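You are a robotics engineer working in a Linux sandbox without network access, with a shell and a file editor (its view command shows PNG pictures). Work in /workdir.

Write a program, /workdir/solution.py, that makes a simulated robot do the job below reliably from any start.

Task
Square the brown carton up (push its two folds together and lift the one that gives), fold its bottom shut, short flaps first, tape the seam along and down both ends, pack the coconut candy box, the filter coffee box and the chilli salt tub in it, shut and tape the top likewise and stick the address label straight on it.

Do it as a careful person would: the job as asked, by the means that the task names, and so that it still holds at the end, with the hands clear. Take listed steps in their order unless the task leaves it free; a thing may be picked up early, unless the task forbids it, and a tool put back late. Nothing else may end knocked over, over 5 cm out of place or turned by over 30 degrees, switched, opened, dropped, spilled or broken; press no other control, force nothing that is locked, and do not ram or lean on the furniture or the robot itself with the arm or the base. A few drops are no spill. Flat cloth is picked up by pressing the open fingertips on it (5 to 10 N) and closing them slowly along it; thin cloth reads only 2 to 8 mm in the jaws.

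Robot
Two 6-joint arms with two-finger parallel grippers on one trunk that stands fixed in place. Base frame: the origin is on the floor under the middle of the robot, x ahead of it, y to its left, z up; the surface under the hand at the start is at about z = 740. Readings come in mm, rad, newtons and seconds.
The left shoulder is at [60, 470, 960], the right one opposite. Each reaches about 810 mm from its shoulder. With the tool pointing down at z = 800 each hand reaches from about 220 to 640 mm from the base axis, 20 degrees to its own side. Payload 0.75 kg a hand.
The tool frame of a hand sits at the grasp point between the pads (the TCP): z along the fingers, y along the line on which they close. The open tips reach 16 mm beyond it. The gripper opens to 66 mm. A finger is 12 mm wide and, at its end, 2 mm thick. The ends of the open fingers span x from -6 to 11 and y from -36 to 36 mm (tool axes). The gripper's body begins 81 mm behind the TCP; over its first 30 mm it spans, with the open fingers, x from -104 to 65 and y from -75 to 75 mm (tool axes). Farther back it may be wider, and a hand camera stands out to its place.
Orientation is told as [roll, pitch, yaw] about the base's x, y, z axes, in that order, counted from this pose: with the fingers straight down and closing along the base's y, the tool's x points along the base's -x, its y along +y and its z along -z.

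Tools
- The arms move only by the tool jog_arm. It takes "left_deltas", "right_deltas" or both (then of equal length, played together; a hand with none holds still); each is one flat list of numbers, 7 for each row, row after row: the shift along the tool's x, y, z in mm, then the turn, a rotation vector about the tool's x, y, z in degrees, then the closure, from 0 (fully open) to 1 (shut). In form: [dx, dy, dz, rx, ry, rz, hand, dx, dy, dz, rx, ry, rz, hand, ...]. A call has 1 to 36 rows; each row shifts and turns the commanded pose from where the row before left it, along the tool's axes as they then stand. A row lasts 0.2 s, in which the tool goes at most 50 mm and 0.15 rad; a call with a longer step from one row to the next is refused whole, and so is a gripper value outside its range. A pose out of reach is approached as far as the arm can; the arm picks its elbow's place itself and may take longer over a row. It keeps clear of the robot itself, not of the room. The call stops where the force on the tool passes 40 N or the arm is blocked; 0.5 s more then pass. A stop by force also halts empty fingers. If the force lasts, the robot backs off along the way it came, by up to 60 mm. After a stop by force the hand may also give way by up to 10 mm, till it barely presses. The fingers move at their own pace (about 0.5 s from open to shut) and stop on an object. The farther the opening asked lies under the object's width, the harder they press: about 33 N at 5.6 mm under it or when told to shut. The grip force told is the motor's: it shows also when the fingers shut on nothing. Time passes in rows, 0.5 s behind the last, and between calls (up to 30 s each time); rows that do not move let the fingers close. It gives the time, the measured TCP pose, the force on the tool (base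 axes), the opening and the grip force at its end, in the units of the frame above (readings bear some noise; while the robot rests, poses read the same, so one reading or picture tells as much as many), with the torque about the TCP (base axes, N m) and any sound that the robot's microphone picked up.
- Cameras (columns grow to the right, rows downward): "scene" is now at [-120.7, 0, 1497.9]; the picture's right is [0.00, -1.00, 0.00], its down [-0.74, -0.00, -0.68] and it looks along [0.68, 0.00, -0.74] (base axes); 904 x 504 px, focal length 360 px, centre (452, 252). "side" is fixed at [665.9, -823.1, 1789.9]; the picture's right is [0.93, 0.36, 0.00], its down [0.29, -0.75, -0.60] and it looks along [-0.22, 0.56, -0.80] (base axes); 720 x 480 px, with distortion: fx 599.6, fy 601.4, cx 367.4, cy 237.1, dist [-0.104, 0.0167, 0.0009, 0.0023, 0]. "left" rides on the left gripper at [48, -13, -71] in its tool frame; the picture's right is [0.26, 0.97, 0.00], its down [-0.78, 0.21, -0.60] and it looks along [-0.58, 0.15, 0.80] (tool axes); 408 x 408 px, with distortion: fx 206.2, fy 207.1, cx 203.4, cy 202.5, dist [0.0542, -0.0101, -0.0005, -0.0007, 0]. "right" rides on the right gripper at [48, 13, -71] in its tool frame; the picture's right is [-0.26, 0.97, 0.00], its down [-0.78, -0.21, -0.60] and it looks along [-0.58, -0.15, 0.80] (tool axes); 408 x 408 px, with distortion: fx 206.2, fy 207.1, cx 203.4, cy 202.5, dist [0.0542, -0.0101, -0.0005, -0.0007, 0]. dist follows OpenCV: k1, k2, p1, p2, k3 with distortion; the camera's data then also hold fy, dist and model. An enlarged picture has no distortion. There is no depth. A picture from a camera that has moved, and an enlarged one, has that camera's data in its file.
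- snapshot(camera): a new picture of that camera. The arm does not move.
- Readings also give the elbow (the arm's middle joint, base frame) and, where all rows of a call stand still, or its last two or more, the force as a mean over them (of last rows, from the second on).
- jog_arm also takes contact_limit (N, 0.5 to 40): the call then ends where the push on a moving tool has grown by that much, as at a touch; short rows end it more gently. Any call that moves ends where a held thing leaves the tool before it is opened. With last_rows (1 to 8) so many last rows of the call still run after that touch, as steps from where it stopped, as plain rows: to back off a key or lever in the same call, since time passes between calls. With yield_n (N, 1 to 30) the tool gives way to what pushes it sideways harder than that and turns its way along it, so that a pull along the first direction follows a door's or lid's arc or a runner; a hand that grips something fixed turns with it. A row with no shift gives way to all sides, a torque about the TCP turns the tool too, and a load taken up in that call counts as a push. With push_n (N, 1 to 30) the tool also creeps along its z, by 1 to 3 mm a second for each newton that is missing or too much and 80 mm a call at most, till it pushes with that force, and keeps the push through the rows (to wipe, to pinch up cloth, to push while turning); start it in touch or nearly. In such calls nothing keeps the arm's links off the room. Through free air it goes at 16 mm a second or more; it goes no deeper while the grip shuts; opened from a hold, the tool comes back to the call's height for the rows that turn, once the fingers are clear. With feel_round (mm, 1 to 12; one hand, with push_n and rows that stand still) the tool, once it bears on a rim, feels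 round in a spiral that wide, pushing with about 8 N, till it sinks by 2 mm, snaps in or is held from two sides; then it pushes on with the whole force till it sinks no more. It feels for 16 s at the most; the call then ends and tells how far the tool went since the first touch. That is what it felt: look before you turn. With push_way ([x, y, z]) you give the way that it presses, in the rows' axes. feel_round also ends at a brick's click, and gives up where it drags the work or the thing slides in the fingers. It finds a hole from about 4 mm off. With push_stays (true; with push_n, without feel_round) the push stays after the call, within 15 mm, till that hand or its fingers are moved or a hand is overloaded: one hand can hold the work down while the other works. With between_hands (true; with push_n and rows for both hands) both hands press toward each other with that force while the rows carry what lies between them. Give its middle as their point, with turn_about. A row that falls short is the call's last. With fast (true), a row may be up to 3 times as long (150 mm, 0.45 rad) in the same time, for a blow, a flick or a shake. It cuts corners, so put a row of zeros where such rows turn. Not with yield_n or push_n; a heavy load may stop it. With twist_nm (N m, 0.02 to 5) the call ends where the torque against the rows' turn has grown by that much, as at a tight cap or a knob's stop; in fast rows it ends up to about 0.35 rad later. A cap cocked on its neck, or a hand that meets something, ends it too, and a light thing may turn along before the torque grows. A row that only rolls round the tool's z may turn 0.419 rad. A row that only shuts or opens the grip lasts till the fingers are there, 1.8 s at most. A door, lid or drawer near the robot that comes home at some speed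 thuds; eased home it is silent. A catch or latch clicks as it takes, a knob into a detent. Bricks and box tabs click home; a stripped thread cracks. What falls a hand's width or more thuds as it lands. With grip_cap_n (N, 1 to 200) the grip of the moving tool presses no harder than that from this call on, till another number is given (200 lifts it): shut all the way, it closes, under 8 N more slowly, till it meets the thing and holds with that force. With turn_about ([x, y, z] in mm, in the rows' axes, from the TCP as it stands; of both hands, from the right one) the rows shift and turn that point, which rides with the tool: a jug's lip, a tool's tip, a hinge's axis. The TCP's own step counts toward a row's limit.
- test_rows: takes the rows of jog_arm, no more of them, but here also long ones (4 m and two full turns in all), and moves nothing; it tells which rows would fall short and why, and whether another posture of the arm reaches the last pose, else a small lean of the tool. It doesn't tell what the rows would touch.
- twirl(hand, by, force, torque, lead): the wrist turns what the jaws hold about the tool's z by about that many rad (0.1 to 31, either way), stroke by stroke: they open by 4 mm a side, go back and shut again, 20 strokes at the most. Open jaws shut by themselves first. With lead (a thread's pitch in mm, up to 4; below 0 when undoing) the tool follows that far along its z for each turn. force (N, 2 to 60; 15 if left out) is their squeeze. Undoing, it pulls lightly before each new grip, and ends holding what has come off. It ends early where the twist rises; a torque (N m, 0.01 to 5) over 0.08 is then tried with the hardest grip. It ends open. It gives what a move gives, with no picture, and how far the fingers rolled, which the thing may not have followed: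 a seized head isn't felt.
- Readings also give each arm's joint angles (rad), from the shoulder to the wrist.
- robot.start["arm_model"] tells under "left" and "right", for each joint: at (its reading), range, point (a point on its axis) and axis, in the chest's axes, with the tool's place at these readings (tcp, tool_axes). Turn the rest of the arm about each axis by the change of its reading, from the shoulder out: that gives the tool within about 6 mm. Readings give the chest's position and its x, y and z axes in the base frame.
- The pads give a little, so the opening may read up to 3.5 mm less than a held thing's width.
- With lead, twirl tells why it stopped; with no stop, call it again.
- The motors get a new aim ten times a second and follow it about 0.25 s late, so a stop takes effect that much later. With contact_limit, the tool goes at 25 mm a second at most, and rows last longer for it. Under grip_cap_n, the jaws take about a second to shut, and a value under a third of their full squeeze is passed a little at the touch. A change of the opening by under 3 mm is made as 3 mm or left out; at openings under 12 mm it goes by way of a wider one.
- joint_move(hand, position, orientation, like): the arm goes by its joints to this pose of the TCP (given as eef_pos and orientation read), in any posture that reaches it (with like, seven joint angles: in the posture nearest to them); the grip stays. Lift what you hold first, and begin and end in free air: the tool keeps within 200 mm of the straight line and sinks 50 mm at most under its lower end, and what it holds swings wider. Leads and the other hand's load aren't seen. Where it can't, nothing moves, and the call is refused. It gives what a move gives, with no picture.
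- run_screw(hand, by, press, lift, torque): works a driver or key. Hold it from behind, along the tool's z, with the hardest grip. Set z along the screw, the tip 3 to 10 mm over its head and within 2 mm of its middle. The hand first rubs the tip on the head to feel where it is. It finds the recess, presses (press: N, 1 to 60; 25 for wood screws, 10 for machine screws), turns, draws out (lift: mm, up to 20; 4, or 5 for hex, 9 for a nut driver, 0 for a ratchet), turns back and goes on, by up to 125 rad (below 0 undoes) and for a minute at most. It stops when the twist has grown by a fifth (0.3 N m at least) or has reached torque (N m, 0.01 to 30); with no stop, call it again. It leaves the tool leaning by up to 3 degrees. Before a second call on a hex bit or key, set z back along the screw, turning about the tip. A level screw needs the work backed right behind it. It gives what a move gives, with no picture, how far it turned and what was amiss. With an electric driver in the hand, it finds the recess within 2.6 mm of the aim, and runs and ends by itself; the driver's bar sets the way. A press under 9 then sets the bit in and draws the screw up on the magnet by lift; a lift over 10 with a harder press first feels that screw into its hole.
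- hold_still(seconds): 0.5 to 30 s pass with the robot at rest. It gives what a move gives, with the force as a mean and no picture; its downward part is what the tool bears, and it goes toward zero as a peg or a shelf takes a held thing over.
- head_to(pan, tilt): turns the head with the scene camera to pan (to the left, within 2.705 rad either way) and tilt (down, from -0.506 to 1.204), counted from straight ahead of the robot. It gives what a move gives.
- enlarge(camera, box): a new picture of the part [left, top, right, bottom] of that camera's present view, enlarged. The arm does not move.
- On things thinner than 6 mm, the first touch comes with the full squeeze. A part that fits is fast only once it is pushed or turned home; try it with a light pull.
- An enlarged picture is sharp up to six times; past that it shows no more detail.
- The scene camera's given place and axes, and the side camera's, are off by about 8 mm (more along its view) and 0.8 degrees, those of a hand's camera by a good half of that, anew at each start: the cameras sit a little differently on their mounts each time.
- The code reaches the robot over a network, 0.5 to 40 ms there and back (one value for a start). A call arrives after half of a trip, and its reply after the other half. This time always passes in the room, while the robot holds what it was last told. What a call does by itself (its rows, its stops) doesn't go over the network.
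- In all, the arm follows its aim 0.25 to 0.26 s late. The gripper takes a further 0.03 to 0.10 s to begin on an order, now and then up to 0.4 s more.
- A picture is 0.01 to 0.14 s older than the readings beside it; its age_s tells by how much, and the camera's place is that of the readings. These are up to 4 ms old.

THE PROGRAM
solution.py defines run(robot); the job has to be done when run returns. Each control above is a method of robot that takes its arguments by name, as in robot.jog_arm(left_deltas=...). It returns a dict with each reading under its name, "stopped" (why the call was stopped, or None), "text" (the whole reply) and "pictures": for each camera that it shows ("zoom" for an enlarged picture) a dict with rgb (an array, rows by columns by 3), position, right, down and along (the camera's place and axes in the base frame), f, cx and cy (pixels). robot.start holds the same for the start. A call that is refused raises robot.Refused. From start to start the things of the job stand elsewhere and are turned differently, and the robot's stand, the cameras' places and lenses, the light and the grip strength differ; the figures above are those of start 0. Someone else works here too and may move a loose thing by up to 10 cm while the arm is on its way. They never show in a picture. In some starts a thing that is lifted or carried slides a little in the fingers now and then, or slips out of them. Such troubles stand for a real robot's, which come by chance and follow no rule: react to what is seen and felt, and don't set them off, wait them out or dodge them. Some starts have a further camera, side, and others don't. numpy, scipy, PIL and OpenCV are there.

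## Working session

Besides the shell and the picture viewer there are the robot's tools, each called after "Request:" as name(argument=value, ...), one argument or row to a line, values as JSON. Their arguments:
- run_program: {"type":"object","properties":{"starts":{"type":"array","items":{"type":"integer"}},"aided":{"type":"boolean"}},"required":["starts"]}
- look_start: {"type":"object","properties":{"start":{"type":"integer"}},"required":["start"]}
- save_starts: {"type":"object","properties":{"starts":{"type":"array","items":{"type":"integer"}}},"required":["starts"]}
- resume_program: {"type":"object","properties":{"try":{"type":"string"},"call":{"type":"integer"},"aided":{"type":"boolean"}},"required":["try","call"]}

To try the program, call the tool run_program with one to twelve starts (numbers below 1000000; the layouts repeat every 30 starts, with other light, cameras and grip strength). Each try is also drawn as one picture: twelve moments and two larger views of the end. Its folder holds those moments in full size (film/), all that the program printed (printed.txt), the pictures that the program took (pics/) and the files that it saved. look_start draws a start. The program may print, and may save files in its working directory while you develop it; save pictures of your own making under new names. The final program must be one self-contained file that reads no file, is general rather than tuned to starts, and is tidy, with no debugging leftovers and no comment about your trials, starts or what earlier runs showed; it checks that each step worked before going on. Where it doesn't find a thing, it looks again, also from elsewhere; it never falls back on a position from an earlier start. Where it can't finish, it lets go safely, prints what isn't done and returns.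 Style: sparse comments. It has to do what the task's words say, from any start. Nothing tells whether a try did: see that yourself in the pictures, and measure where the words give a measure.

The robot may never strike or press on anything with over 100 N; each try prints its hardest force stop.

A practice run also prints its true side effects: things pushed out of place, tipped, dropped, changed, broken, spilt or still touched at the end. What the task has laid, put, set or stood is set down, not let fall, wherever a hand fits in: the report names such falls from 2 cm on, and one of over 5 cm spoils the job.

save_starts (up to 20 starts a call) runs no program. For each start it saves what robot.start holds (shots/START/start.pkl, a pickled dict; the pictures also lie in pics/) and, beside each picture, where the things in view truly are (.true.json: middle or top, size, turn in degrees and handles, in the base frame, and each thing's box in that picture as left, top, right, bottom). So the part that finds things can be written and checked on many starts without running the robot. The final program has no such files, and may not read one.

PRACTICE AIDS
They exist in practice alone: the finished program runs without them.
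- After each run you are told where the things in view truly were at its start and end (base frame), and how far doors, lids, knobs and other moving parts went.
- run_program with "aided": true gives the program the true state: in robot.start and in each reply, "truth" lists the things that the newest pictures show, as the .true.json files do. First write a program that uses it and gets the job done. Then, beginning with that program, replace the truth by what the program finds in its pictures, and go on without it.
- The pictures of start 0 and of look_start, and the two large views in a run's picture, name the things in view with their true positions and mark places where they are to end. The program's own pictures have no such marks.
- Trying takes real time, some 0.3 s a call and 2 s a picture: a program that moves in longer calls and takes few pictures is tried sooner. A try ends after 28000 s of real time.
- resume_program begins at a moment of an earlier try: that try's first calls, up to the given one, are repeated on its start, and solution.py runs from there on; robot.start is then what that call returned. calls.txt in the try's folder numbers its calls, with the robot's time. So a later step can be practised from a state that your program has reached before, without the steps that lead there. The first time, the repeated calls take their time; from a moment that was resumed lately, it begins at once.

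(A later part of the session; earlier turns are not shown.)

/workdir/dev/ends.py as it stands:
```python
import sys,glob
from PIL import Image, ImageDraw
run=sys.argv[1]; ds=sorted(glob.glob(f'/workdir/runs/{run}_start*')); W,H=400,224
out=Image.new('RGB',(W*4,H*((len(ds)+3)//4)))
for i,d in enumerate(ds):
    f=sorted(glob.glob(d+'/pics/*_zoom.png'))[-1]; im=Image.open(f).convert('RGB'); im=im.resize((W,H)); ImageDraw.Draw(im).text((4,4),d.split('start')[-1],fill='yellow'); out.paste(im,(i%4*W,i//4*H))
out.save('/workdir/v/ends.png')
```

Request:
run_program(
  starts=[245,246,247,248,249,250,252,254,255,256,258,260],
  aided=false,
)

```text
start 245: the program ran to its end; ended at 834 s after 541 calls; force stops 0; side effects: none; picture: runs/128_start245/film.png
truly, at the start (base frame, mm): brown carton middle [465.0, -88.0, 742.0], turned -93.0 degrees; coconut candy box middle [389.0, 104.0, 757.0], turned 87.0 degrees; brown carton inside top [421.0, -85.0, 823.0], turned -93.0 degrees; filter coffee box middle [293.0, 67.0, 760.0], turned 53.0 degrees; chilli salt tub middle [404.0, 270.0, 763.0], turned -19.0 degrees; address label middle [520.0, 193.0, 815.0], turned -67.0 degrees; brown carton back bottom flap middle [365.0, -242.0, 751.0], turned to 0.0 degrees (shut 90.0, open 0.0); brown carton front bottom flap middle [374.0, -82.0, 742.0], turned to 0.0 degrees (shut 90.0, open 0.0); brown carton left bottom flap middle [380.0, -53.0, 748.0], turned to 0.0 degrees (shut 90.0, open 0.0); brown carton right bottom flap middle [368.0, -272.0, 745.0], turned to -0.0 degrees (shut 90.0, open 0.0); brown carton back wall middle [457.0, -247.0, 751.0], turned to 178.0 degrees (shut 90.0, open 0.0); brown carton left wall middle [467.0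, -57.0, 748.0], turned to 2.0 degrees (shut 90.0, open 0.0); brown carton right wall middle [455.0, -277.0, 745.0], turned to 2.0 degrees (shut 90.0, open 0.0); label feeder middle [544.0, 204.0, 777.0], turned -67.0 degrees; brown carton left top flap middle [554.0, -62.0, 748.0], turned to 0.0 degrees (shut 90.0, open 0.0); brown carton back top flap middle [548.0, -252.0, 751.0], turned to 0.0 degrees (shut 90.0, open 0.0)
truly, at the end (base frame, mm): brown carton middle [456.0, -216.0, 792.0], turned -92.0 degrees; coconut candy box middle [397.0, -157.0, 764.0], turned -2.0 degrees; brown carton inside top [374.0, -214.0, 748.0], turned -92.0 degrees; filter coffee box middle [408.0, -220.0, 765.0], turned -4.0 degrees; chilli salt tub middle [325.0, -213.0, 767.0], turned -173.0 degrees; address label middle [338.0, -211.0, 845.0], turned 179.0 degrees; brown carton right top flap middle [373.0, -284.0, 838.0], turned to 91.9 degrees (shut 90.0, open 0.0); brown carton front top flap middle [415.0, -215.0, 843.0], turned to 90.3 degrees (shut 90.0, open 0.0); brown carton back top flap middle [333.0, -210.0, 843.0], turned to 90.3 degrees (shut 90.0, open 0.0); brown carton right wall middle [371.0, -324.0, 792.0], turned to 90.9 degrees (shut 90.0, open 0.0); brown carton left top flap middle [376.0, -141.0, 839.0], turned to 90.0 degrees (shut 90.0, open 0.0)
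truly, parts that move: brown carton back bottom flap turns from 90 (shut) to 0 (open) degrees: 0 at the start, 0 to 90.7 on the way, 90 at the end; brown carton front bottom flap turns from 90 (shut) to 0 (open) degrees: 0 at the start, 0 to 90.3 on the way, 90 at the end; brown carton left bottom flap turns from 90 (shut) to 0 (open) degrees: 0 at the start, 0 to 106 on the way, 89.7 at the end; brown carton right bottom flap turns from 90 (shut) to 0 (open) degrees: -0 at the start, -0 to 158.6 on the way, 89.7 at the end; brown carton back wall turns from 90 (shut) to 0 (open) degrees: 178 at the start, 45 to 178 on the way, 89.1 at the end; brown carton left wall turns from 90 (shut) to 0 (open) degrees: 2 at the start, 2 to 135 on the way, 90.9 at the end; brown carton right wall turns from 90 (shut) to 0 (open) degrees: 2 at the start, 2 to 135 on the way, 90.9 at the end; brown carton left top flap turns from 90 (shut) to 0 (open) degrees: 0 at the start, -0.7 to 105.7 on the way, 90 at the end
The carton is packed, taped and labelled.

start 246: the program ran to its end; ended at 855 s after 567 calls; force stops 0; side effects: none; picture: runs/128_start246/film.png
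truly, at the start (base frame, mm): brown carton middle [414.0, -124.0, 742.0], turned -86.0 degrees; coconut candy box middle [400.0, 140.0, 757.0], turned -155.0 degrees; brown carton inside top [369.0, -127.0, 823.0], turned -86.0 degrees; filter coffee box middle [381.0, 258.0, 760.0], turned -21.0 degrees; chilli salt tub middle [461.0, 395.0, 763.0], turned -92.0 degrees; address label middle [582.0, 250.0, 815.0], turned -78.0 degrees; brown carton left bottom flap middle [324.0, -100.0, 748.0], turned to 0.0 degrees (shut 90.0, open 0.0); brown carton left wall middle [412.0, -94.0, 748.0], turned to 2.0 degrees (shut 90.0, open 0.0); brown carton front bottom flap middle [323.0, -131.0, 742.0], turned to 0.0 degrees (shut 90.0, open 0.0); brown carton left top flap middle [499.0, -87.0, 748.0], turned to 0.0 degrees (shut 90.0, open 0.0); brown carton front top flap middle [505.0, -117.0, 742.0], turned to 0.0 degrees (shut 90.0, open 0.0); brown carton back bottom flap middle [335.0, -290.0, 751.0], turned to 0.0 degrees (shut 90.0, open 0.0); brown carton back wall middle [426.0, -283.0, 751.0], turned to 178.0 degrees (shut 90.0, open 0.0); brown carton back top flap middle [517.0, -276.0, 751.0], turned to 0.0 degrees (shut 90.0, open 0.0); label feeder middle [607.0, 256.0, 777.0], turned -78.0 degrees
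truly, at the end (base frame, mm): brown carton middle [449.0, -209.0, 792.0], turned -90.0 degrees; coconut candy box middle [384.0, -149.0, 764.0], turned -179.0 degrees; brown carton inside top [368.0, -210.0, 748.0], turned -90.0 degrees; filter coffee box middle [401.0, -217.0, 765.0], turned -2.0 degrees; chilli salt tub middle [319.0, -216.0, 768.0], turned 117.0 degrees; address label middle [329.0, -210.0, 845.0], turned -179.0 degrees; brown carton right top flap middle [369.0, -280.0, 838.0], turned to 92.2 degrees (shut 90.0, open 0.0); brown carton front top flap middle [409.0, -210.0, 843.0], turned to 90.2 degrees (shut 90.0, open 0.0); brown carton back top flap middle [326.0, -207.0, 843.0], turned to 90.3 degrees (shut 90.0, open 0.0); brown carton right wall middle [368.0, -320.0, 792.0], turned to 91.1 degrees (shut 90.0, open 0.0)
truly, parts that move: brown carton left bottom flap turns from 90 (shut) to 0 (open) degrees: 0 at the start, 0 to 107.6 on the way, 89.7 at the end; brown carton left wall turns from 90 (shut) to 0 (open) degrees: 2 at the start, 2 to 135 on the way, 91.1 at the end; brown carton front bottom flap turns from 90 (shut) to 0 (open) degrees: 0 at the start, 0 to 90.3 on the way, 90 at the end; brown carton left top flap turns from 90 (shut) to 0 (open) degrees: 0 at the start, -0.5 to 106.3 on the way, 90 at the end; brown carton front top flap turns from 90 (shut) to 0 (open) degrees: 0 at the start, -2 to 90.4 on the way, 90.2 at the end; brown carton back bottom flap turns from 90 (shut) to 0 (open) degrees: 0 at the start, 0 to 90.7 on the way, 90 at the end; brown carton back wall turns from 90 (shut) to 0 (open) degrees: 178 at the start, 45 to 178 on the way, 88.9 at the end; brown carton back top flap turns from 90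 (shut) to 0 (open) degrees: 0 at the start, 0 to 90.4 on the way, 90.3 at the end
Trouble packing the goods: the coconut candy box is not well in the fingers.
The carton is packed, taped and labelled.

start 247: the program ran to its end; ended at 851 s after 550 calls; force stops 0; side effects: none; picture: runs/128_start247/film.png
truly, at the start (base frame, mm): brown carton middle [347.0, -118.0, 742.0], turned -95.0 degrees; coconut candy box middle [360.0, 52.0, 757.0], turned -9.0 degrees; brown carton inside top [303.0, -114.0, 823.0], turned -95.0 degrees; filter coffee box middle [318.0, 148.0, 760.0], turned -3.0 degrees; chilli salt tub middle [326.0, 280.0, 763.0], turned 38.0 degrees; address label middle [495.0, 152.0, 815.0], turned -95.0 degrees; brown carton left wall middle [350.0, -88.0, 748.0], turned to 2.0 degrees (shut 90.0, open 0.0); brown carton left bottom flap middle [263.0, -80.0, 748.0], turned to 0.0 degrees (shut 90.0, open 0.0); brown carton front bottom flap middle [256.0, -110.0, 742.0], turned to 0.0 degrees (shut 90.0, open 0.0); brown carton left top flap middle [437.0, -95.0, 748.0], turned to 0.0 degrees (shut 90.0, open 0.0); brown carton front top flap middle [438.0, -126.0, 742.0], turned to 0.0 degrees (shut 90.0, open 0.0); brown carton back wall middle [333.0, -277.0, 751.0], turned to 178.0 degrees (shut 90.0, open 0.0); brown carton back bottom flap middle [242.0, -269.0, 751.0], turned to 0.0 degrees (shut 90.0, open 0.0); brown carton back top flap middle [424.0, -285.0, 751.0], turned to 0.0 degrees (shut 90.0, open 0.0); label feeder middle [521.0, 150.0, 777.0], turned -95.0 degrees; leaflet middle [680.0, -169.0, 873.0], turned -88.0 degrees
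truly, at the end (base frame, mm): brown carton middle [440.0, -204.0, 792.0], turned -92.0 degrees; coconut candy box middle [377.0, -142.0, 764.0], turned -4.0 degrees; brown carton inside top [358.0, -202.0, 748.0], turned -92.0 degrees; filter coffee box middle [392.0, -208.0, 765.0], turned -2.0 degrees; chilli salt tub middle [310.0, -199.0, 767.0], turned -119.0 degrees; address label middle [319.0, -199.0, 845.0], turned 179.0 degrees; brown carton right top flap middle [357.0, -271.0, 837.0], turned to 93.2 degrees (shut 90.0, open 0.0); brown carton front top flap middle [399.0, -203.0, 843.0], turned to 90.3 degrees (shut 90.0, open 0.0); brown carton back top flap middle [317.0, -197.0, 843.0], turned to 90.3 degrees (shut 90.0, open 0.0); brown carton right wall middle [354.0, -312.0, 792.0], turned to 91.2 degrees (shut 90.0, open 0.0)
truly, parts that move: brown carton left wall turns from 90 (shut) to 0 (open) degrees: 2 at the start, 2 to 135 on the way, 91.2 at the end; brown carton left bottom flap turns from 90 (shut) to 0 (open) degrees: 0 at the start, 0 to 105.6 on the way, 89.7 at the end; brown carton front bottom flap turns from 90 (shut) to 0 (open) degrees: 0 at the start, 0 to 90.3 on the way, 90 at the end; brown carton left top flap turns from 90 (shut) to 0 (open) degrees: 0 at the start, -0.4 to 105.8 on the way, 90 at the end; brown carton front top flap turns from 90 (shut) to 0 (open) degrees: 0 at the start, -1.1 to 90.4 on the way, 90.3 at the end; brown carton back wall turns from 90 (shut) to 0 (open) degrees: 178 at the start, 45 to 178 on the way, 88.8 at the end; brown carton back bottom flap turns from 90 (shut) to 0 (open) degrees: 0 at the start, 0 to 90.9 on the way, 90 at the end; brown carton back top flap turns from 90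 (shut) to 0 (open) degrees: 0 at the start, -0.4 to 90.4 on the way, 90.3 at the end
The carton is packed, taped and labelled.

start 248: the program ran to its end; ended at 870 s after 569 calls; force stops 0; side effects: none; picture: runs/128_start248/film.png
truly, at the start (base frame, mm): brown carton middle [450.0, -70.0, 742.0], turned -90.0 degrees; coconut candy box middle [340.0, 183.0, 757.0], turned -98.0 degrees; brown carton inside top [405.0, -70.0, 823.0], turned -90.0 degrees; filter coffee box middle [407.0, 370.0, 760.0], turned 150.0 degrees; chilli salt tub middle [477.0, 95.0, 763.0], turned -31.0 degrees; address label middle [555.0, 210.0, 815.0], turned -90.0 degrees; brown carton left bottom flap middle [363.0, -40.0, 748.0], turned to 0.0 degrees (shut 90.0, open 0.0); brown carton front bottom flap middle [359.0, -70.0, 742.0], turned to 0.0 degrees (shut 90.0, open 0.0); brown carton back bottom flap middle [359.0, -230.0, 751.0], turned to 0.0 degrees (shut 90.0, open 0.0); brown carton left wall middle [450.0, -40.0, 748.0], turned to 2.0 degrees (shut 90.0, open 0.0); brown carton right bottom flap middle [363.0, -260.0, 745.0], turned to -0.0 degrees (shut 90.0, open 0.0); label feeder middle [581.0, 210.0, 777.0], turned -90.0 degrees; brown carton back wall middle [450.0, -230.0, 751.0], turned to 178.0 degrees (shut 90.0, open 0.0); brown carton right wall middle [450.0, -260.0, 745.0], turned to 2.0 degrees (shut 90.0, open 0.0); brown carton left top flap middle [537.0, -40.0, 748.0], turned to 0.0 degrees (shut 90.0, open 0.0); brown carton front top flap middle [541.0, -70.0, 742.0], turned to 0.0 degrees (shut 90.0, open 0.0)
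truly, at the end (base frame, mm): brown carton middle [446.0, -213.0, 792.0], turned -90.0 degrees; coconut candy box middle [384.0, -151.0, 764.0], turned -179.0 degrees; brown carton inside top [364.0, -213.0, 748.0], turned -90.0 degrees; filter coffee box middle [399.0, -216.0, 765.0], turned 0.0 degrees; chilli salt tub middle [313.0, -213.0, 766.0], turned 149.0 degrees; address label middle [327.0, -212.0, 845.0], turned 180.0 degrees; brown carton right top flap middle [365.0, -283.0, 836.0], turned to 94.0 degrees (shut 90.0, open 0.0); brown carton front top flap middle [405.0, -213.0, 843.0], turned to 90.2 degrees (shut 90.0, open 0.0); brown carton back top flap middle [323.0, -210.0, 843.0], turned to 90.3 degrees (shut 90.0, open 0.0); brown carton right wall middle [364.0, -323.0, 792.0], turned to 91.0 degrees (shut 90.0, open 0.0)
truly, parts that move: brown carton left bottom flap turns from 90 (shut) to 0 (open) degrees: 0 at the start, 0 to 106 on the way, 89.7 at the end; brown carton front bottom flap turns from 90 (shut) to 0 (open) degrees: 0 at the start, 0 to 90.3 on the way, 90 at the end; brown carton back bottom flap turns from 90 (shut) to 0 (open) degrees: 0 at the start, 0 to 90.7 on the way, 90 at the end; brown carton left wall turns from 90 (shut) to 0 (open) degrees: 2 at the start, 2 to 135 on the way, 91 at the end; brown carton right bottom flap turns from 90 (shut) to 0 (open) degrees: -0 at the start, -0 to 158.8 on the way, 89.7 at the end; brown carton back wall turns from 90 (shut) to 0 (open) degrees: 178 at the start, 45 to 178 on the way, 89 at the end; brown carton right wall turns from 90 (shut) to 0 (open) degrees: 2 at the start, 2 to 135 on the way, 91 at the end; brown carton left top flap turns from 90 (shut) to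 0 (open) degrees: 0 at the start, -0.6 to 106.1 on the way, 90 at the end
The carton is packed, taped and labelled.

start 249: the program ran to its end; ended at 867 s after 588 calls; force stops 0; side effects: none; picture: runs/128_start249/film.png
truly, at the start (base frame, mm): brown carton middle [423.0, -154.0, 742.0], turned -73.0 degrees; coconut candy box middle [386.0, 131.0, 757.0], turned -12.0 degrees; brown carton inside top [380.0, -167.0, 823.0], turned -73.0 degrees; filter coffee box middle [393.0, 253.0, 760.0], turned -83.0 degrees; chilli salt tub middle [314.0, 228.0, 763.0], turned -176.0 degrees; address label middle [526.0, 140.0, 815.0], turned -73.0 degrees; brown carton left bottom flap middle [331.0, -151.0, 748.0], turned to 0.0 degrees (shut 90.0, open 0.0); brown carton front bottom flap middle [336.0, -181.0, 742.0], turned to 0.0 degrees (shut 90.0, open 0.0); brown carton left wall middle [414.0, -126.0, 748.0], turned to 2.0 degrees (shut 90.0, open 0.0); brown carton left top flap middle [498.0, -100.0, 748.0], turned to 0.0 degrees (shut 90.0, open 0.0); label feeder middle [550.0, 147.0, 777.0], turned -73.0 degrees; brown carton back bottom flap middle [382.0, -334.0, 751.0], turned to 0.0 degrees (shut 90.0, open 0.0); brown carton front top flap middle [511.0, -128.0, 742.0], turned to 0.0 degrees (shut 90.0, open 0.0); brown carton back wall middle [470.0, -307.0, 751.0], turned to 178.0 degrees (shut 90.0, open 0.0); brown carton right bottom flap middle [395.0, -362.0, 745.0], turned to -0.0 degrees (shut 90.0, open 0.0); brown carton right wall middle [479.0, -336.0, 745.0], turned to 2.0 degrees (shut 90.0, open 0.0)
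truly, at the end (base frame, mm): brown carton middle [447.0, -209.0, 792.0], turned -93.0 degrees; coconut candy box middle [387.0, -146.0, 764.0], turned -2.0 degrees; brown carton inside top [365.0, -204.0, 748.0], turned -93.0 degrees; filter coffee box middle [399.0, -213.0, 765.0], turned -3.0 degrees; chilli salt tub middle [312.0, -204.0, 767.0], turned 31.0 degrees; address label middle [329.0, -202.0, 845.0], turned 177.0 degrees; brown carton right top flap middle [361.0, -275.0, 836.0], turned to 94.1 degrees (shut 90.0, open 0.0); brown carton front top flap middle [406.0, -206.0, 843.0], turned to 90.3 degrees (shut 90.0, open 0.0); brown carton back top flap middle [324.0, -201.0, 843.0], turned to 90.3 degrees (shut 90.0, open 0.0); brown carton right wall middle [358.0, -316.0, 792.0], turned to 90.0 degrees (shut 90.0, open 0.0); brown carton left top flap middle [369.0, -133.0, 839.0], turned to 90.0 degrees (shut 90.0, open 0.0); red tape gun middle [457.0, -504.0, 769.0], turned 14.0 degrees
truly, parts that move: brown carton left bottom flap turns from 90 (shut) to 0 (open) degrees: 0 at the start, 0 to 108.3 on the way, 89.7 at the end; brown carton front bottom flap turns from 90 (shut) to 0 (open) degrees: 0 at the start, 0 to 90.3 on the way, 90 at the end; brown carton left wall turns from 90 (shut) to 0 (open) degrees: 2 at the start, 2 to 135 on the way, 90 at the end; brown carton left top flap turns from 90 (shut) to 0 (open) degrees: 0 at the start, -0.3 to 106.3 on the way, 90 at the end; brown carton back bottom flap turns from 90 (shut) to 0 (open) degrees: 0 at the start, 0 to 90.4 on the way, 90 at the end; brown carton front top flap turns from 90 (shut) to 0 (open) degrees: 0 at the start, -1.4 to 90.6 on the way, 90.3 at the end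; brown carton back wall turns from 90 (shut) to 0 (open) degrees: 178 at the start, 45 to 178 on the way, 90 at the end; brown carton right bottom flap turns from 90 (shut) to 0 (open) degrees: -0 at the start, -0 to 156.7 on the way, 89.7 at the end
The carton is packed, taped and labelled.

start 250: the program ran to its end; ended at 865 s after 564 calls; force stops 0; side effects: none; picture: runs/128_start250/film.png
truly, at the start (base frame, mm): brown carton middle [450.0, -70.0, 742.0], turned -90.0 degrees; coconut candy box middle [433.0, 153.0, 757.0], turned 78.0 degrees; brown carton inside top [405.0, -70.0, 823.0], turned -90.0 degrees; filter coffee box middle [309.0, 340.0, 760.0], turned -100.0 degrees; chilli salt tub middle [482.0, 348.0, 763.0], turned 55.0 degrees; address label middle [555.0, 210.0, 815.0], turned -90.0 degrees; label feeder middle [581.0, 210.0, 777.0], turned -90.0 degrees; brown carton left bottom flap middle [363.0, -40.0, 748.0], turned to 0.0 degrees (shut 90.0, open 0.0); brown carton front bottom flap middle [359.0, -70.0, 742.0], turned to 0.0 degrees (shut 90.0, open 0.0); brown carton back bottom flap middle [359.0, -230.0, 751.0], turned to 0.0 degrees (shut 90.0, open 0.0); brown carton left wall middle [450.0, -40.0, 748.0], turned to 2.0 degrees (shut 90.0, open 0.0); brown carton back wall middle [450.0, -230.0, 751.0], turned to 178.0 degrees (shut 90.0, open 0.0); brown carton left top flap middle [537.0, -40.0, 748.0], turned to 0.0 degrees (shut 90.0, open 0.0); brown carton front top flap middle [541.0, -70.0, 742.0], turned to 0.0 degrees (shut 90.0, open 0.0); brown carton back top flap middle [541.0, -230.0, 751.0], turned to 0.0 degrees (shut 90.0, open 0.0)
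truly, at the end (base frame, mm): brown carton middle [439.0, -212.0, 792.0], turned -91.0 degrees; coconut candy box middle [371.0, -149.0, 764.0], turned 0.0 degrees; brown carton inside top [357.0, -211.0, 748.0], turned -91.0 degrees; filter coffee box middle [392.0, -215.0, 765.0], turned 179.0 degrees; chilli salt tub middle [307.0, -213.0, 768.0], turned -126.0 degrees; address label middle [318.0, -207.0, 845.0], turned 179.0 degrees; brown carton right top flap middle [358.0, -279.0, 838.0], turned to 92.2 degrees (shut 90.0, open 0.0); brown carton front top flap middle [399.0, -212.0, 843.0], turned to 90.0 degrees (shut 90.0, open 0.0); brown carton back top flap middle [316.0, -205.0, 843.0], turned to 90.3 degrees (shut 90.0, open 0.0); brown carton right wall middle [355.0, -320.0, 792.0], turned to 92.0 degrees (shut 90.0, open 0.0); red tape gun middle [471.0, -485.0, 769.0], turned 12.0 degrees
truly, parts that move: brown carton left bottom flap turns from 90 (shut) to 0 (open) degrees: 0 at the start, 0 to 106 on the way, 89.7 at the end; brown carton front bottom flap turns from 90 (shut) to 0 (open) degrees: 0 at the start, 0 to 90.4 on the way, 90 at the end; brown carton back bottom flap turns from 90 (shut) to 0 (open) degrees: 0 at the start, 0 to 90.7 on the way, 90 at the end; brown carton left wall turns from 90 (shut) to 0 (open) degrees: 2 at the start, 2 to 135 on the way, 92 at the end; brown carton back wall turns from 90 (shut) to 0 (open) degrees: 178 at the start, 45 to 178 on the way, 88 at the end; brown carton left top flap turns from 90 (shut) to 0 (open) degrees: 0 at the start, -0.2 to 105.9 on the way, 90 at the end; brown carton front top flap turns from 90 (shut) to 0 (open) degrees: 0 at the start, -0.9 to 90.4 on the way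, 90 at the end; brown carton back top flap turns from 90 (shut) to 0 (open) degrees: 0 at the start, -0.3 to 90.3 on the way, 90.3 at the end
The carton is packed, taped and labelled.

start 252: the program ran to its end; ended at 830 s after 550 calls; force stops 0; side effects: none; picture: runs/128_start252/film.png
truly, at the start (base frame, mm): brown carton middle [400.0, -120.0, 742.0], turned -90.0 degrees; coconut candy box middle [320.0, 60.0, 757.0], turned 0.0 degrees; brown carton inside top [355.0, -120.0, 823.0], turned -90.0 degrees; filter coffee box middle [437.0, 260.0, 760.0], turned 0.0 degrees; chilli salt tub middle [282.0, 302.0, 763.0], turned 103.0 degrees; address label middle [505.0, 160.0, 815.0], turned -90.0 degrees; brown carton left bottom flap middle [313.0, -90.0, 748.0], turned to 0.0 degrees (shut 90.0, open 0.0); brown carton left wall middle [400.0, -90.0, 748.0], turned to 2.0 degrees (shut 90.0, open 0.0); brown carton front bottom flap middle [309.0, -120.0, 742.0], turned to 0.0 degrees (shut 90.0, open 0.0); brown carton left top flap middle [487.0, -90.0, 748.0], turned to 0.0 degrees (shut 90.0, open 0.0); brown carton front top flap middle [491.0, -120.0, 742.0], turned to 0.0 degrees (shut 90.0, open 0.0); brown carton back bottom flap middle [309.0, -280.0, 751.0], turned to 0.0 degrees (shut 90.0, open 0.0); brown carton back wall middle [400.0, -280.0, 751.0], turned to 178.0 degrees (shut 90.0, open 0.0); brown carton right bottom flap middle [313.0, -310.0, 745.0], turned to -0.0 degrees (shut 90.0, open 0.0); brown carton right wall middle [400.0, -310.0, 745.0], turned to 2.0 degrees (shut 90.0, open 0.0); brown carton back top flap middle [491.0, -280.0, 751.0], turned to 0.0 degrees (shut 90.0, open 0.0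)
truly, at the end (base frame, mm): brown carton middle [439.0, -209.0, 792.0], turned -91.0 degrees; coconut candy box middle [375.0, -146.0, 764.0], turned -3.0 degrees; brown carton inside top [357.0, -208.0, 748.0], turned -91.0 degrees; filter coffee box middle [391.0, -213.0, 765.0], turned -2.0 degrees; chilli salt tub middle [309.0, -208.0, 767.0], turned -81.0 degrees; address label middle [320.0, -205.0, 845.0], turned 179.0 degrees; brown carton right top flap middle [357.0, -277.0, 838.0], turned to 91.4 degrees (shut 90.0, open 0.0); brown carton front top flap middle [398.0, -209.0, 843.0], turned to 90.3 degrees (shut 90.0, open 0.0); brown carton back top flap middle [316.0, -203.0, 843.0], turned to 90.3 degrees (shut 90.0, open 0.0); brown carton right wall middle [355.0, -318.0, 792.0], turned to 91.4 degrees (shut 90.0, open 0.0)
truly, parts that move: brown carton left bottom flap turns from 90 (shut) to 0 (open) degrees: 0 at the start, 0 to 107.8 on the way, 89.7 at the end; brown carton left wall turns from 90 (shut) to 0 (open) degrees: 2 at the start, 2 to 135 on the way, 91.4 at the end; brown carton front bottom flap turns from 90 (shut) to 0 (open) degrees: 0 at the start, 0 to 90.3 on the way, 90 at the end; brown carton left top flap turns from 90 (shut) to 0 (open) degrees: 0 at the start, -0.4 to 106.3 on the way, 90 at the end; brown carton front top flap turns from 90 (shut) to 0 (open) degrees: 0 at the start, -0.6 to 90.4 on the way, 90.3 at the end; brown carton back bottom flap turns from 90 (shut) to 0 (open) degrees: 0 at the start, 0 to 90.6 on the way, 90 at the end; brown carton back wall turns from 90 (shut) to 0 (open) degrees: 178 at the start, 45 to 178 on the way, 88.6 at the end; brown carton right bottom flap turns from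 90 (shut) to 0 (open) degrees: -0 at the start, -0 to 155.6 on the way, 89.7 at the end
Trouble packing the goods: a pose is out of reach.
The carton is packed, taped and labelled.

start 254: the program ran to its end; ended at 857 s after 565 calls; force stops 0; side effects: none; picture: runs/128_start254/film.png
truly, at the start (base frame, mm): brown carton middle [400.0, -70.0, 742.0], turned -90.0 degrees; coconut candy box middle [340.0, 151.0, 757.0], turned -47.0 degrees; brown carton inside top [355.0, -70.0, 823.0], turned -90.0 degrees; filter coffee box middle [300.0, 336.0, 760.0], turned 100.0 degrees; chilli salt tub middle [428.0, 280.0, 763.0], turned 5.0 degrees; address label middle [505.0, 210.0, 815.0], turned -90.0 degrees; label feeder middle [531.0, 210.0, 777.0], turned -90.0 degrees; brown carton left bottom flap middle [313.0, -40.0, 748.0], turned to 0.0 degrees (shut 90.0, open 0.0); brown carton left wall middle [400.0, -40.0, 748.0], turned to 2.0 degrees (shut 90.0, open 0.0); brown carton front bottom flap middle [309.0, -70.0, 742.0], turned to 0.0 degrees (shut 90.0, open 0.0); brown carton left top flap middle [487.0, -40.0, 748.0], turned to 0.0 degrees (shut 90.0, open 0.0); brown carton front top flap middle [491.0, -70.0, 742.0], turned to 0.0 degrees (shut 90.0, open 0.0); brown carton back bottom flap middle [309.0, -230.0, 751.0], turned to 0.0 degrees (shut 90.0, open 0.0); brown carton back wall middle [400.0, -230.0, 751.0], turned to 178.0 degrees (shut 90.0, open 0.0); brown carton right bottom flap middle [313.0, -260.0, 745.0], turned to -0.0 degrees (shut 90.0, open 0.0); brown carton right wall middle [400.0, -260.0, 745.0], turned to 2.0 degrees (shut 90.0, open 0.0)
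truly, at the end (base frame, mm): brown carton middle [444.0, -216.0, 792.0], turned -88.0 degrees; coconut candy box middle [379.0, -157.0, 764.0], turned 3.0 degrees; brown carton inside top [363.0, -219.0, 748.0], turned -88.0 degrees; filter coffee box middle [398.0, -222.0, 765.0], turned -178.0 degrees; chilli salt tub middle [310.0, -222.0, 767.0], turned 67.0 degrees; address label middle [324.0, -219.0, 845.0], turned -178.0 degrees; brown carton right top flap middle [367.0, -288.0, 837.0], turned to 93.5 degrees (shut 90.0, open 0.0); brown carton front top flap middle [404.0, -218.0, 843.0], turned to 90.0 degrees (shut 90.0, open 0.0); brown carton back top flap middle [321.0, -217.0, 843.0], turned to 90.3 degrees (shut 90.0, open 0.0); brown carton right wall middle [367.0, -329.0, 792.0], turned to 91.5 degrees (shut 90.0, open 0.0); red tape gun middle [418.0, -483.0, 769.0], turned 11.0 degrees; brown carton left top flap middle [358.0, -146.0, 839.0], turned to 90.0 degrees (shut 90.0, open 0.0)
truly, parts that move: brown carton left bottom flap turns from 90 (shut) to 0 (open) degrees: 0 at the start, 0 to 107.4 on the way, 89.7 at the end; brown carton left wall turns from 90 (shut) to 0 (open) degrees: 2 at the start, 2 to 135 on the way, 91.5 at the end; brown carton front bottom flap turns from 90 (shut) to 0 (open) degrees: 0 at the start, 0 to 90.3 on the way, 90 at the end; brown carton left top flap turns from 90 (shut) to 0 (open) degrees: 0 at the start, -0.3 to 105.6 on the way, 90 at the end; brown carton front top flap turns from 90 (shut) to 0 (open) degrees: 0 at the start, -1.2 to 90.4 on the way, 90 at the end; brown carton back bottom flap turns from 90 (shut) to 0 (open) degrees: 0 at the start, 0 to 91 on the way, 90 at the end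; brown carton back wall turns from 90 (shut) to 0 (open) degrees: 178 at the start, 45 to 178 on the way, 88.5 at the end; brown carton right bottom flap turns from 90 (shut) to 0 (open) degrees: -0 at the start, -0 to 163.7 on the way, 89.7 at the end
The carton is packed, taped and labelled.

start 255: the program ran to its end; ended at 869 s after 565 calls; force stops 0; side effects: none; picture: runs/128_start255/film.png
truly, at the start (base frame, mm): coconut candy box middle [371.0, 88.0, 757.0], turned -156.0 degrees; brown carton inside top [409.0, -123.0, 823.0], turned -95.0 degrees; filter coffee box middle [424.0, 221.0, 760.0], turned -11.0 degrees; chilli salt tub middle [514.0, 58.0, 763.0], turned 10.0 degrees; address label middle [622.0, 110.0, 815.0], turned -91.0 degrees; brown carton left bottom flap middle [369.0, -90.0, 748.0], turned to 0.0 degrees (shut 90.0, open 0.0); brown carton front bottom flap middle [362.0, -120.0, 742.0], turned to 0.0 degrees (shut 90.0, open 0.0); brown carton back bottom flap middle [350.0, -279.0, 751.0], turned to 0.0 degrees (shut 90.0, open 0.0); brown carton left wall middle [456.0, -97.0, 748.0], turned to 2.0 degrees (shut 90.0, open 0.0); brown carton right bottom flap middle [351.0, -309.0, 745.0], turned to -0.0 degrees (shut 90.0, open 0.0); brown carton back wall middle [441.0, -286.0, 751.0], turned to 178.0 degrees (shut 90.0, open 0.0); brown carton right wall middle [438.0, -316.0, 745.0], turned to 2.0 degrees (shut 90.0, open 0.0); brown carton left top flap middle [543.0, -104.0, 748.0], turned to 0.0 degrees (shut 90.0, open 0.0); brown carton front top flap middle [544.0, -134.0, 742.0], turned to 0.0 degrees (shut 90.0, open 0.0); brown carton back top flap middle [532.0, -293.0,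 751.0], turned to 0.0 degrees (shut 90.0, open 0.0); label feeder middle [648.0, 109.0, 777.0], turned -91.0 degrees
truly, at the end (base frame, mm): brown carton middle [435.0, -211.0, 792.0], turned -91.0 degrees; coconut candy box middle [373.0, -150.0, 764.0], turned 179.0 degrees; brown carton inside top [353.0, -210.0, 748.0], turned -91.0 degrees; filter coffee box middle [386.0, -219.0, 765.0], turned -1.0 degrees; chilli salt tub middle [300.0, -214.0, 768.0], turned -171.0 degrees; address label middle [313.0, -207.0, 845.0], turned 179.0 degrees; brown carton right top flap middle [353.0, -279.0, 837.0], turned to 93.1 degrees (shut 90.0, open 0.0); brown carton front top flap middle [394.0, -210.0, 843.0], turned to 90.2 degrees (shut 90.0, open 0.0); brown carton back top flap middle [312.0, -206.0, 843.0], turned to 90.3 degrees (shut 90.0, open 0.0); brown carton right wall middle [352.0, -320.0, 792.0], turned to 91.1 degrees (shut 90.0, open 0.0); brown carton left top flap middle [353.0, -137.0, 839.0], turned to 90.0 degrees (shut 90.0, open 0.0); red tape gun middle [482.0, -472.0, 769.0], turned 8.0 degrees
truly, parts that move: brown carton left bottom flap turns from 90 (shut) to 0 (open) degrees: 0 at the start, 0 to 106 on the way, 89.7 at the end; brown carton front bottom flap turns from 90 (shut) to 0 (open) degrees: 0 at the start, 0 to 90.4 on the way, 90 at the end; brown carton back bottom flap turns from 90 (shut) to 0 (open) degrees: 0 at the start, 0 to 90.9 on the way, 90 at the end; brown carton left wall turns from 90 (shut) to 0 (open) degrees: 2 at the start, 2 to 135 on the way, 91.1 at the end; brown carton right bottom flap turns from 90 (shut) to 0 (open) degrees: -0 at the start, -0 to 159.6 on the way, 89.7 at the end;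 brown carton back wall turns from 90 (shut) to 0 (open) degrees: 178 at the start, 45 to 178 on the way, 88.9 at the end; brown carton right wall turns from 90 (shut) to 0 (open) degrees: 2 at the start, 2 to 135 on the way, 91.1 at the end; brown carton left top flap turns from 90 (shut) to 0 (open) degrees: 0 at the start, -0.3 to 105.9 on the way, 90 at the end
The carton is packed, taped and labelled.

start 256: the program ran to its end; ended at 871 s after 573 calls; force stops 0; side effects: none; picture: runs/128_start256/film.png
truly, at the start (base frame, mm): brown carton middle [450.0, -120.0, 742.0], turned -90.0 degrees; coconut candy box middle [414.0, 209.0, 757.0], turned 0.0 degrees; brown carton inside top [405.0, -120.0, 823.0], turned -90.0 degrees; filter coffee box middle [431.0, 281.0, 760.0], turned 179.0 degrees; chilli salt tub middle [314.0, 302.0, 763.0], turned 32.0 degrees; address label middle [555.0, 160.0, 815.0], turned -90.0 degrees; brown carton left bottom flap middle [363.0, -90.0, 748.0], turned to 0.0 degrees (shut 90.0, open 0.0); brown carton front bottom flap middle [359.0, -120.0, 742.0], turned to 0.0 degrees (shut 90.0, open 0.0); brown carton left wall middle [450.0, -90.0, 748.0], turned to 2.0 degrees (shut 90.0, open 0.0); brown carton back bottom flap middle [359.0, -280.0, 751.0], turned to 0.0 degrees (shut 90.0, open 0.0); label feeder middle [581.0, 160.0, 777.0], turned -90.0 degrees; brown carton right bottom flap middle [363.0, -310.0, 745.0], turned to -0.0 degrees (shut 90.0, open 0.0); brown carton back wall middle [450.0, -280.0, 751.0], turned to 178.0 degrees (shut 90.0, open 0.0); brown carton left top flap middle [537.0, -90.0, 748.0], turned to 0.0 degrees (shut 90.0, open 0.0); brown carton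 right wall middle [450.0, -310.0, 745.0], turned to 2.0 degrees (shut 90.0, open 0.0); brown carton front top flap middle [541.0, -120.0, 742.0], turned to 0.0 degrees (shut 90.0, open 0.0)
truly, at the end (base frame, mm): brown carton middle [442.0, -202.0, 792.0], turned -92.0 degrees; coconut candy box middle [379.0, -138.0, 764.0], turned 1.0 degrees; brown carton inside top [360.0, -199.0, 748.0], turned -92.0 degrees; filter coffee box middle [395.0, -202.0, 765.0], turned 179.0 degrees; chilli salt tub middle [307.0, -196.0, 767.0], turned -119.0 degrees; address label middle [323.0, -195.0, 845.0], turned 178.0 degrees; brown carton right top flap middle [359.0, -269.0, 839.0], turned to 90.2 degrees (shut 90.0, open 0.0); brown carton front top flap middle [401.0, -201.0, 843.0], turned to 90.3 degrees (shut 90.0, open 0.0); brown carton back top flap middle [319.0, -195.0, 843.0], turned to 90.3 degrees (shut 90.0, open 0.0); brown carton right wall middle [357.0, -310.0, 792.0], turned to 91.0 degrees (shut 90.0, open 0.0)
truly, parts that move: brown carton left bottom flap turns from 90 (shut) to 0 (open) degrees: 0 at the start, 0 to 105.7 on the way, 89.7 at the end; brown carton front bottom flap turns from 90 (shut) to 0 (open) degrees: 0 at the start, 0 to 90.3 on the way, 90 at the end; brown carton left wall turns from 90 (shut) to 0 (open) degrees: 2 at the start, 2 to 135 on the way, 91 at the end; brown carton back bottom flap turns from 90 (shut) to 0 (open) degrees: 0 at the start, 0 to 90.9 on the way, 90 at the end; brown carton right bottom flap turns from 90 (shut) to 0 (open) degrees: -0 at the start, -0 to 162.1 on the way, 89.7 at the end; brown carton back wall turns from 90 (shut) to 0 (open) degrees: 178 at the start, 45 to 178 on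 the way, 89 at the end; brown carton left top flap turns from 90 (shut) to 0 (open) degrees: 0 at the start, -0.5 to 105.5 on the way, 90 at the end; brown carton right wall turns from 90 (shut) to 0 (open) degrees: 2 at the start, 2 to 135 on the way, 91 at the end
The carton is packed, taped and labelled.

start 258: the program ran to its end; ended at 866 s after 576 calls; force stops 0; side effects: none; picture: runs/128_start258/film.png
truly, at the start (base frame, mm): brown carton middle [450.0, -20.0, 742.0], turned -90.0 degrees; coconut candy box middle [326.0, 271.0, 757.0], turned -58.0 degrees; brown carton inside top [405.0, -20.0, 823.0], turned -90.0 degrees; filter coffee box middle [436.0, 320.0, 760.0], turned 79.0 degrees; chilli salt tub middle [445.0, 226.0, 763.0], turned -90.0 degrees; address label middle [555.0, 260.0, 815.0], turned -90.0 degrees; label feeder middle [581.0, 260.0, 777.0], turned -90.0 degrees; brown carton left bottom flap middle [363.0, 10.0, 748.0], turned to 0.0 degrees (shut 90.0, open 0.0); brown carton front bottom flap middle [359.0, -20.0, 742.0], turned to 0.0 degrees (shut 90.0, open 0.0); brown carton back bottom flap middle [359.0, -180.0, 751.0], turned to 0.0 degrees (shut 90.0, open 0.0); brown carton left wall middle [450.0, 10.0, 748.0], turned to 2.0 degrees (shut 90.0, open 0.0); brown carton right bottom flap middle [363.0, -210.0, 745.0], turned to -0.0 degrees (shut 90.0, open 0.0); brown carton back wall middle [450.0, -180.0, 751.0], turned to 178.0 degrees (shut 90.0, open 0.0); brown carton right wall middle [450.0, -210.0, 745.0], turned to 2.0 degrees (shut 90.0, open 0.0); brown carton left top flap middle [537.0, 10.0, 748.0], turned to 0.0 degrees (shut 90.0, open 0.0); brown carton front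 top flap middle [541.0, -20.0, 742.0], turned to 0.0 degrees (shut 90.0, open 0.0)
truly, at the end (base frame, mm): brown carton middle [444.0, -211.0, 792.0], turned -91.0 degrees; coconut candy box middle [380.0, -149.0, 764.0], turned 0.0 degrees; brown carton inside top [362.0, -209.0, 748.0], turned -91.0 degrees; filter coffee box middle [397.0, -214.0, 765.0], turned -1.0 degrees; chilli salt tub middle [312.0, -210.0, 767.0], turned 115.0 degrees; address label middle [324.0, -208.0, 845.0], turned 179.0 degrees; brown carton right top flap middle [361.0, -279.0, 837.0], turned to 92.8 degrees (shut 90.0, open 0.0); brown carton front top flap middle [403.0, -210.0, 843.0], turned to 90.3 degrees (shut 90.0, open 0.0); brown carton back top flap middle [321.0, -207.0, 843.0], turned to 90.3 degrees (shut 90.0, open 0.0); brown carton right wall middle [359.0, -320.0, 792.0], turned to 90.4 degrees (shut 90.0, open 0.0); red tape gun middle [471.0, -437.0, 769.0], turned 10.0 degrees; brown carton left top flap middle [363.0, -137.0, 839.0], turned to 90.0 degrees (shut 90.0, open 0.0)
truly, parts that move: brown carton left bottom flap turns from 90 (shut) to 0 (open) degrees: 0 at the start, 0 to 107.5 on the way, 89.7 at the end; brown carton front bottom flap turns from 90 (shut) to 0 (open) degrees: 0 at the start, 0 to 90.3 on the way, 90 at the end; brown carton back bottom flap turns from 90 (shut) to 0 (open) degrees: 0 at the start, 0 to 90.8 on the way, 90 at the end; brown carton left wall turns from 90 (shut) to 0 (open) degrees: 2 at the start, 2 to 135 on the way, 90.4 at the end; brown carton right bottom flap turns from 90 (shut) to 0 (open) degrees: -0 at the start, -0 to 161.4 on the way, 89.7 at the end; brown carton back wall turns from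 90 (shut) to 0 (open) degrees: 178 at the start, 45 to 178 on the way, 89.6 at the end; brown carton right wall turns from 90 (shut) to 0 (open) degrees: 2 at the start, 2 to 135 on the way, 90.4 at the end; brown carton left top flap turns from 90 (shut) to 0 (open) degrees: 0 at the start, -0.5 to 106.1 on the way, 90 at the end
Trouble packing the goods: the coconut candy box has been moved.
The carton is packed, taped and labelled.

start 260: the program ran to its end; ended at 869 s after 583 calls; force stops 0; side effects: none; picture: runs/128_start260/film.png
truly, at the start (base frame, mm): brown carton middle [354.0, -7.0, 742.0], turned -80.0 degrees; coconut candy box middle [364.0, 169.0, 757.0], turned 8.0 degrees; brown carton inside top [311.0, -15.0, 823.0], turned -80.0 degrees; filter coffee box middle [436.0, 292.0, 760.0], turned 129.0 degrees; chilli salt tub middle [524.0, 111.0, 763.0], turned 138.0 degrees; address label middle [643.0, 207.0, 815.0], turned -98.0 degrees; brown carton back bottom flap middle [293.0, -181.0, 751.0], turned to 0.0 degrees (shut 90.0, open 0.0); brown carton front bottom flap middle [265.0, -23.0, 742.0], turned to 0.0 degrees (shut 90.0, open 0.0); brown carton left bottom flap middle [263.0, 7.0, 748.0], turned to 0.0 degrees (shut 90.0, open 0.0); brown carton left wall middle [349.0, 23.0, 748.0], turned to 2.0 degrees (shut 90.0, open 0.0); brown carton back wall middle [383.0, -164.0, 751.0], turned to 178.0 degrees (shut 90.0, open 0.0); brown carton left top flap middle [435.0, 38.0, 748.0], turned to 0.0 degrees (shut 90.0, open 0.0); brown carton right bottom flap middle [302.0, -210.0, 745.0], turned to -0.0 degrees (shut 90.0, open 0.0); brown carton right wall middle [388.0, -194.0, 745.0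], turned to 2.0 degrees (shut 90.0, open 0.0); brown carton front top flap middle [444.0, 9.0, 742.0], turned to 0.0 degrees (shut 90.0, open 0.0); brown carton back top flap middle [473.0, -148.0, 751.0], turned to 0.0 degrees (shut 90.0, open 0.0)
truly, at the end (base frame, mm): brown carton middle [440.0, -212.0, 792.0], turned -92.0 degrees; coconut candy box middle [379.0, -149.0, 764.0], turned -3.0 degrees; brown carton inside top [358.0, -209.0, 748.0], turned -92.0 degrees; filter coffee box middle [392.0, -214.0, 763.0], turned -3.0 degrees; chilli salt tub middle [305.0, -209.0, 766.0], turned -14.0 degrees; address label middle [320.0, -208.0, 845.0], turned 178.0 degrees; brown carton right top flap middle [356.0, -279.0, 839.0], turned to 90.0 degrees (shut 90.0, open 0.0); brown carton front top flap middle [399.0, -211.0, 843.0], turned to 90.2 degrees (shut 90.0, open 0.0); brown carton back top flap middle [317.0, -206.0, 843.0], turned to 90.3 degrees (shut 90.0, open 0.0); brown carton right wall middle [354.0, -320.0, 792.0], turned to 90.6 degrees (shut 90.0, open 0.0)
truly, parts that move: brown carton back bottom flap turns from 90 (shut) to 0 (open) degrees: 0 at the start, 0 to 90.7 on the way, 90 at the end; brown carton front bottom flap turns from 90 (shut) to 0 (open) degrees: 0 at the start, 0 to 90.3 on the way, 90 at the end; brown carton left bottom flap turns from 90 (shut) to 0 (open) degrees: 0 at the start, 0 to 105.8 on the way, 89.7 at the end; brown carton left wall turns from 90 (shut) to 0 (open) degrees: 2 at the start, 2 to 135 on the way, 90.6 at the end; brown carton back wall turns from 90 (shut) to 0 (open) degrees: 178 at the start, 45 to 178 on the way, 89.4 at the end; brown carton left top flap turns from 90 (shut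) to 0 (open) degrees: 0 at the start, -0.5 to 105.6 on the way, 90 at the end; brown carton right bottom flap turns from 90 (shut) to 0 (open) degrees: -0 at the start, -0 to 157.4 on the way, 89.9 at the end; brown carton right wall turns from 90 (shut) to 0 (open) degrees: 2 at the start, 2 to 135 on the way, 90.6 at the end
The carton is packed, taped and labelled.
```

```bash
cd /workdir && cmp solution.py keep/sol_128.py && echo same && python3 dev/ends.py 128 && python3 dev/walls.py 128; ls -la v/ends.png v/walls.png; wc solution.py
```

```text
same
-rw-r--r-- 1 agent agent 1265682 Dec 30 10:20 v/ends.png
-rw-r--r-- 1 agent agent 2788177 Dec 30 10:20 v/walls.png
 2259 12574 96286 solution.py
```

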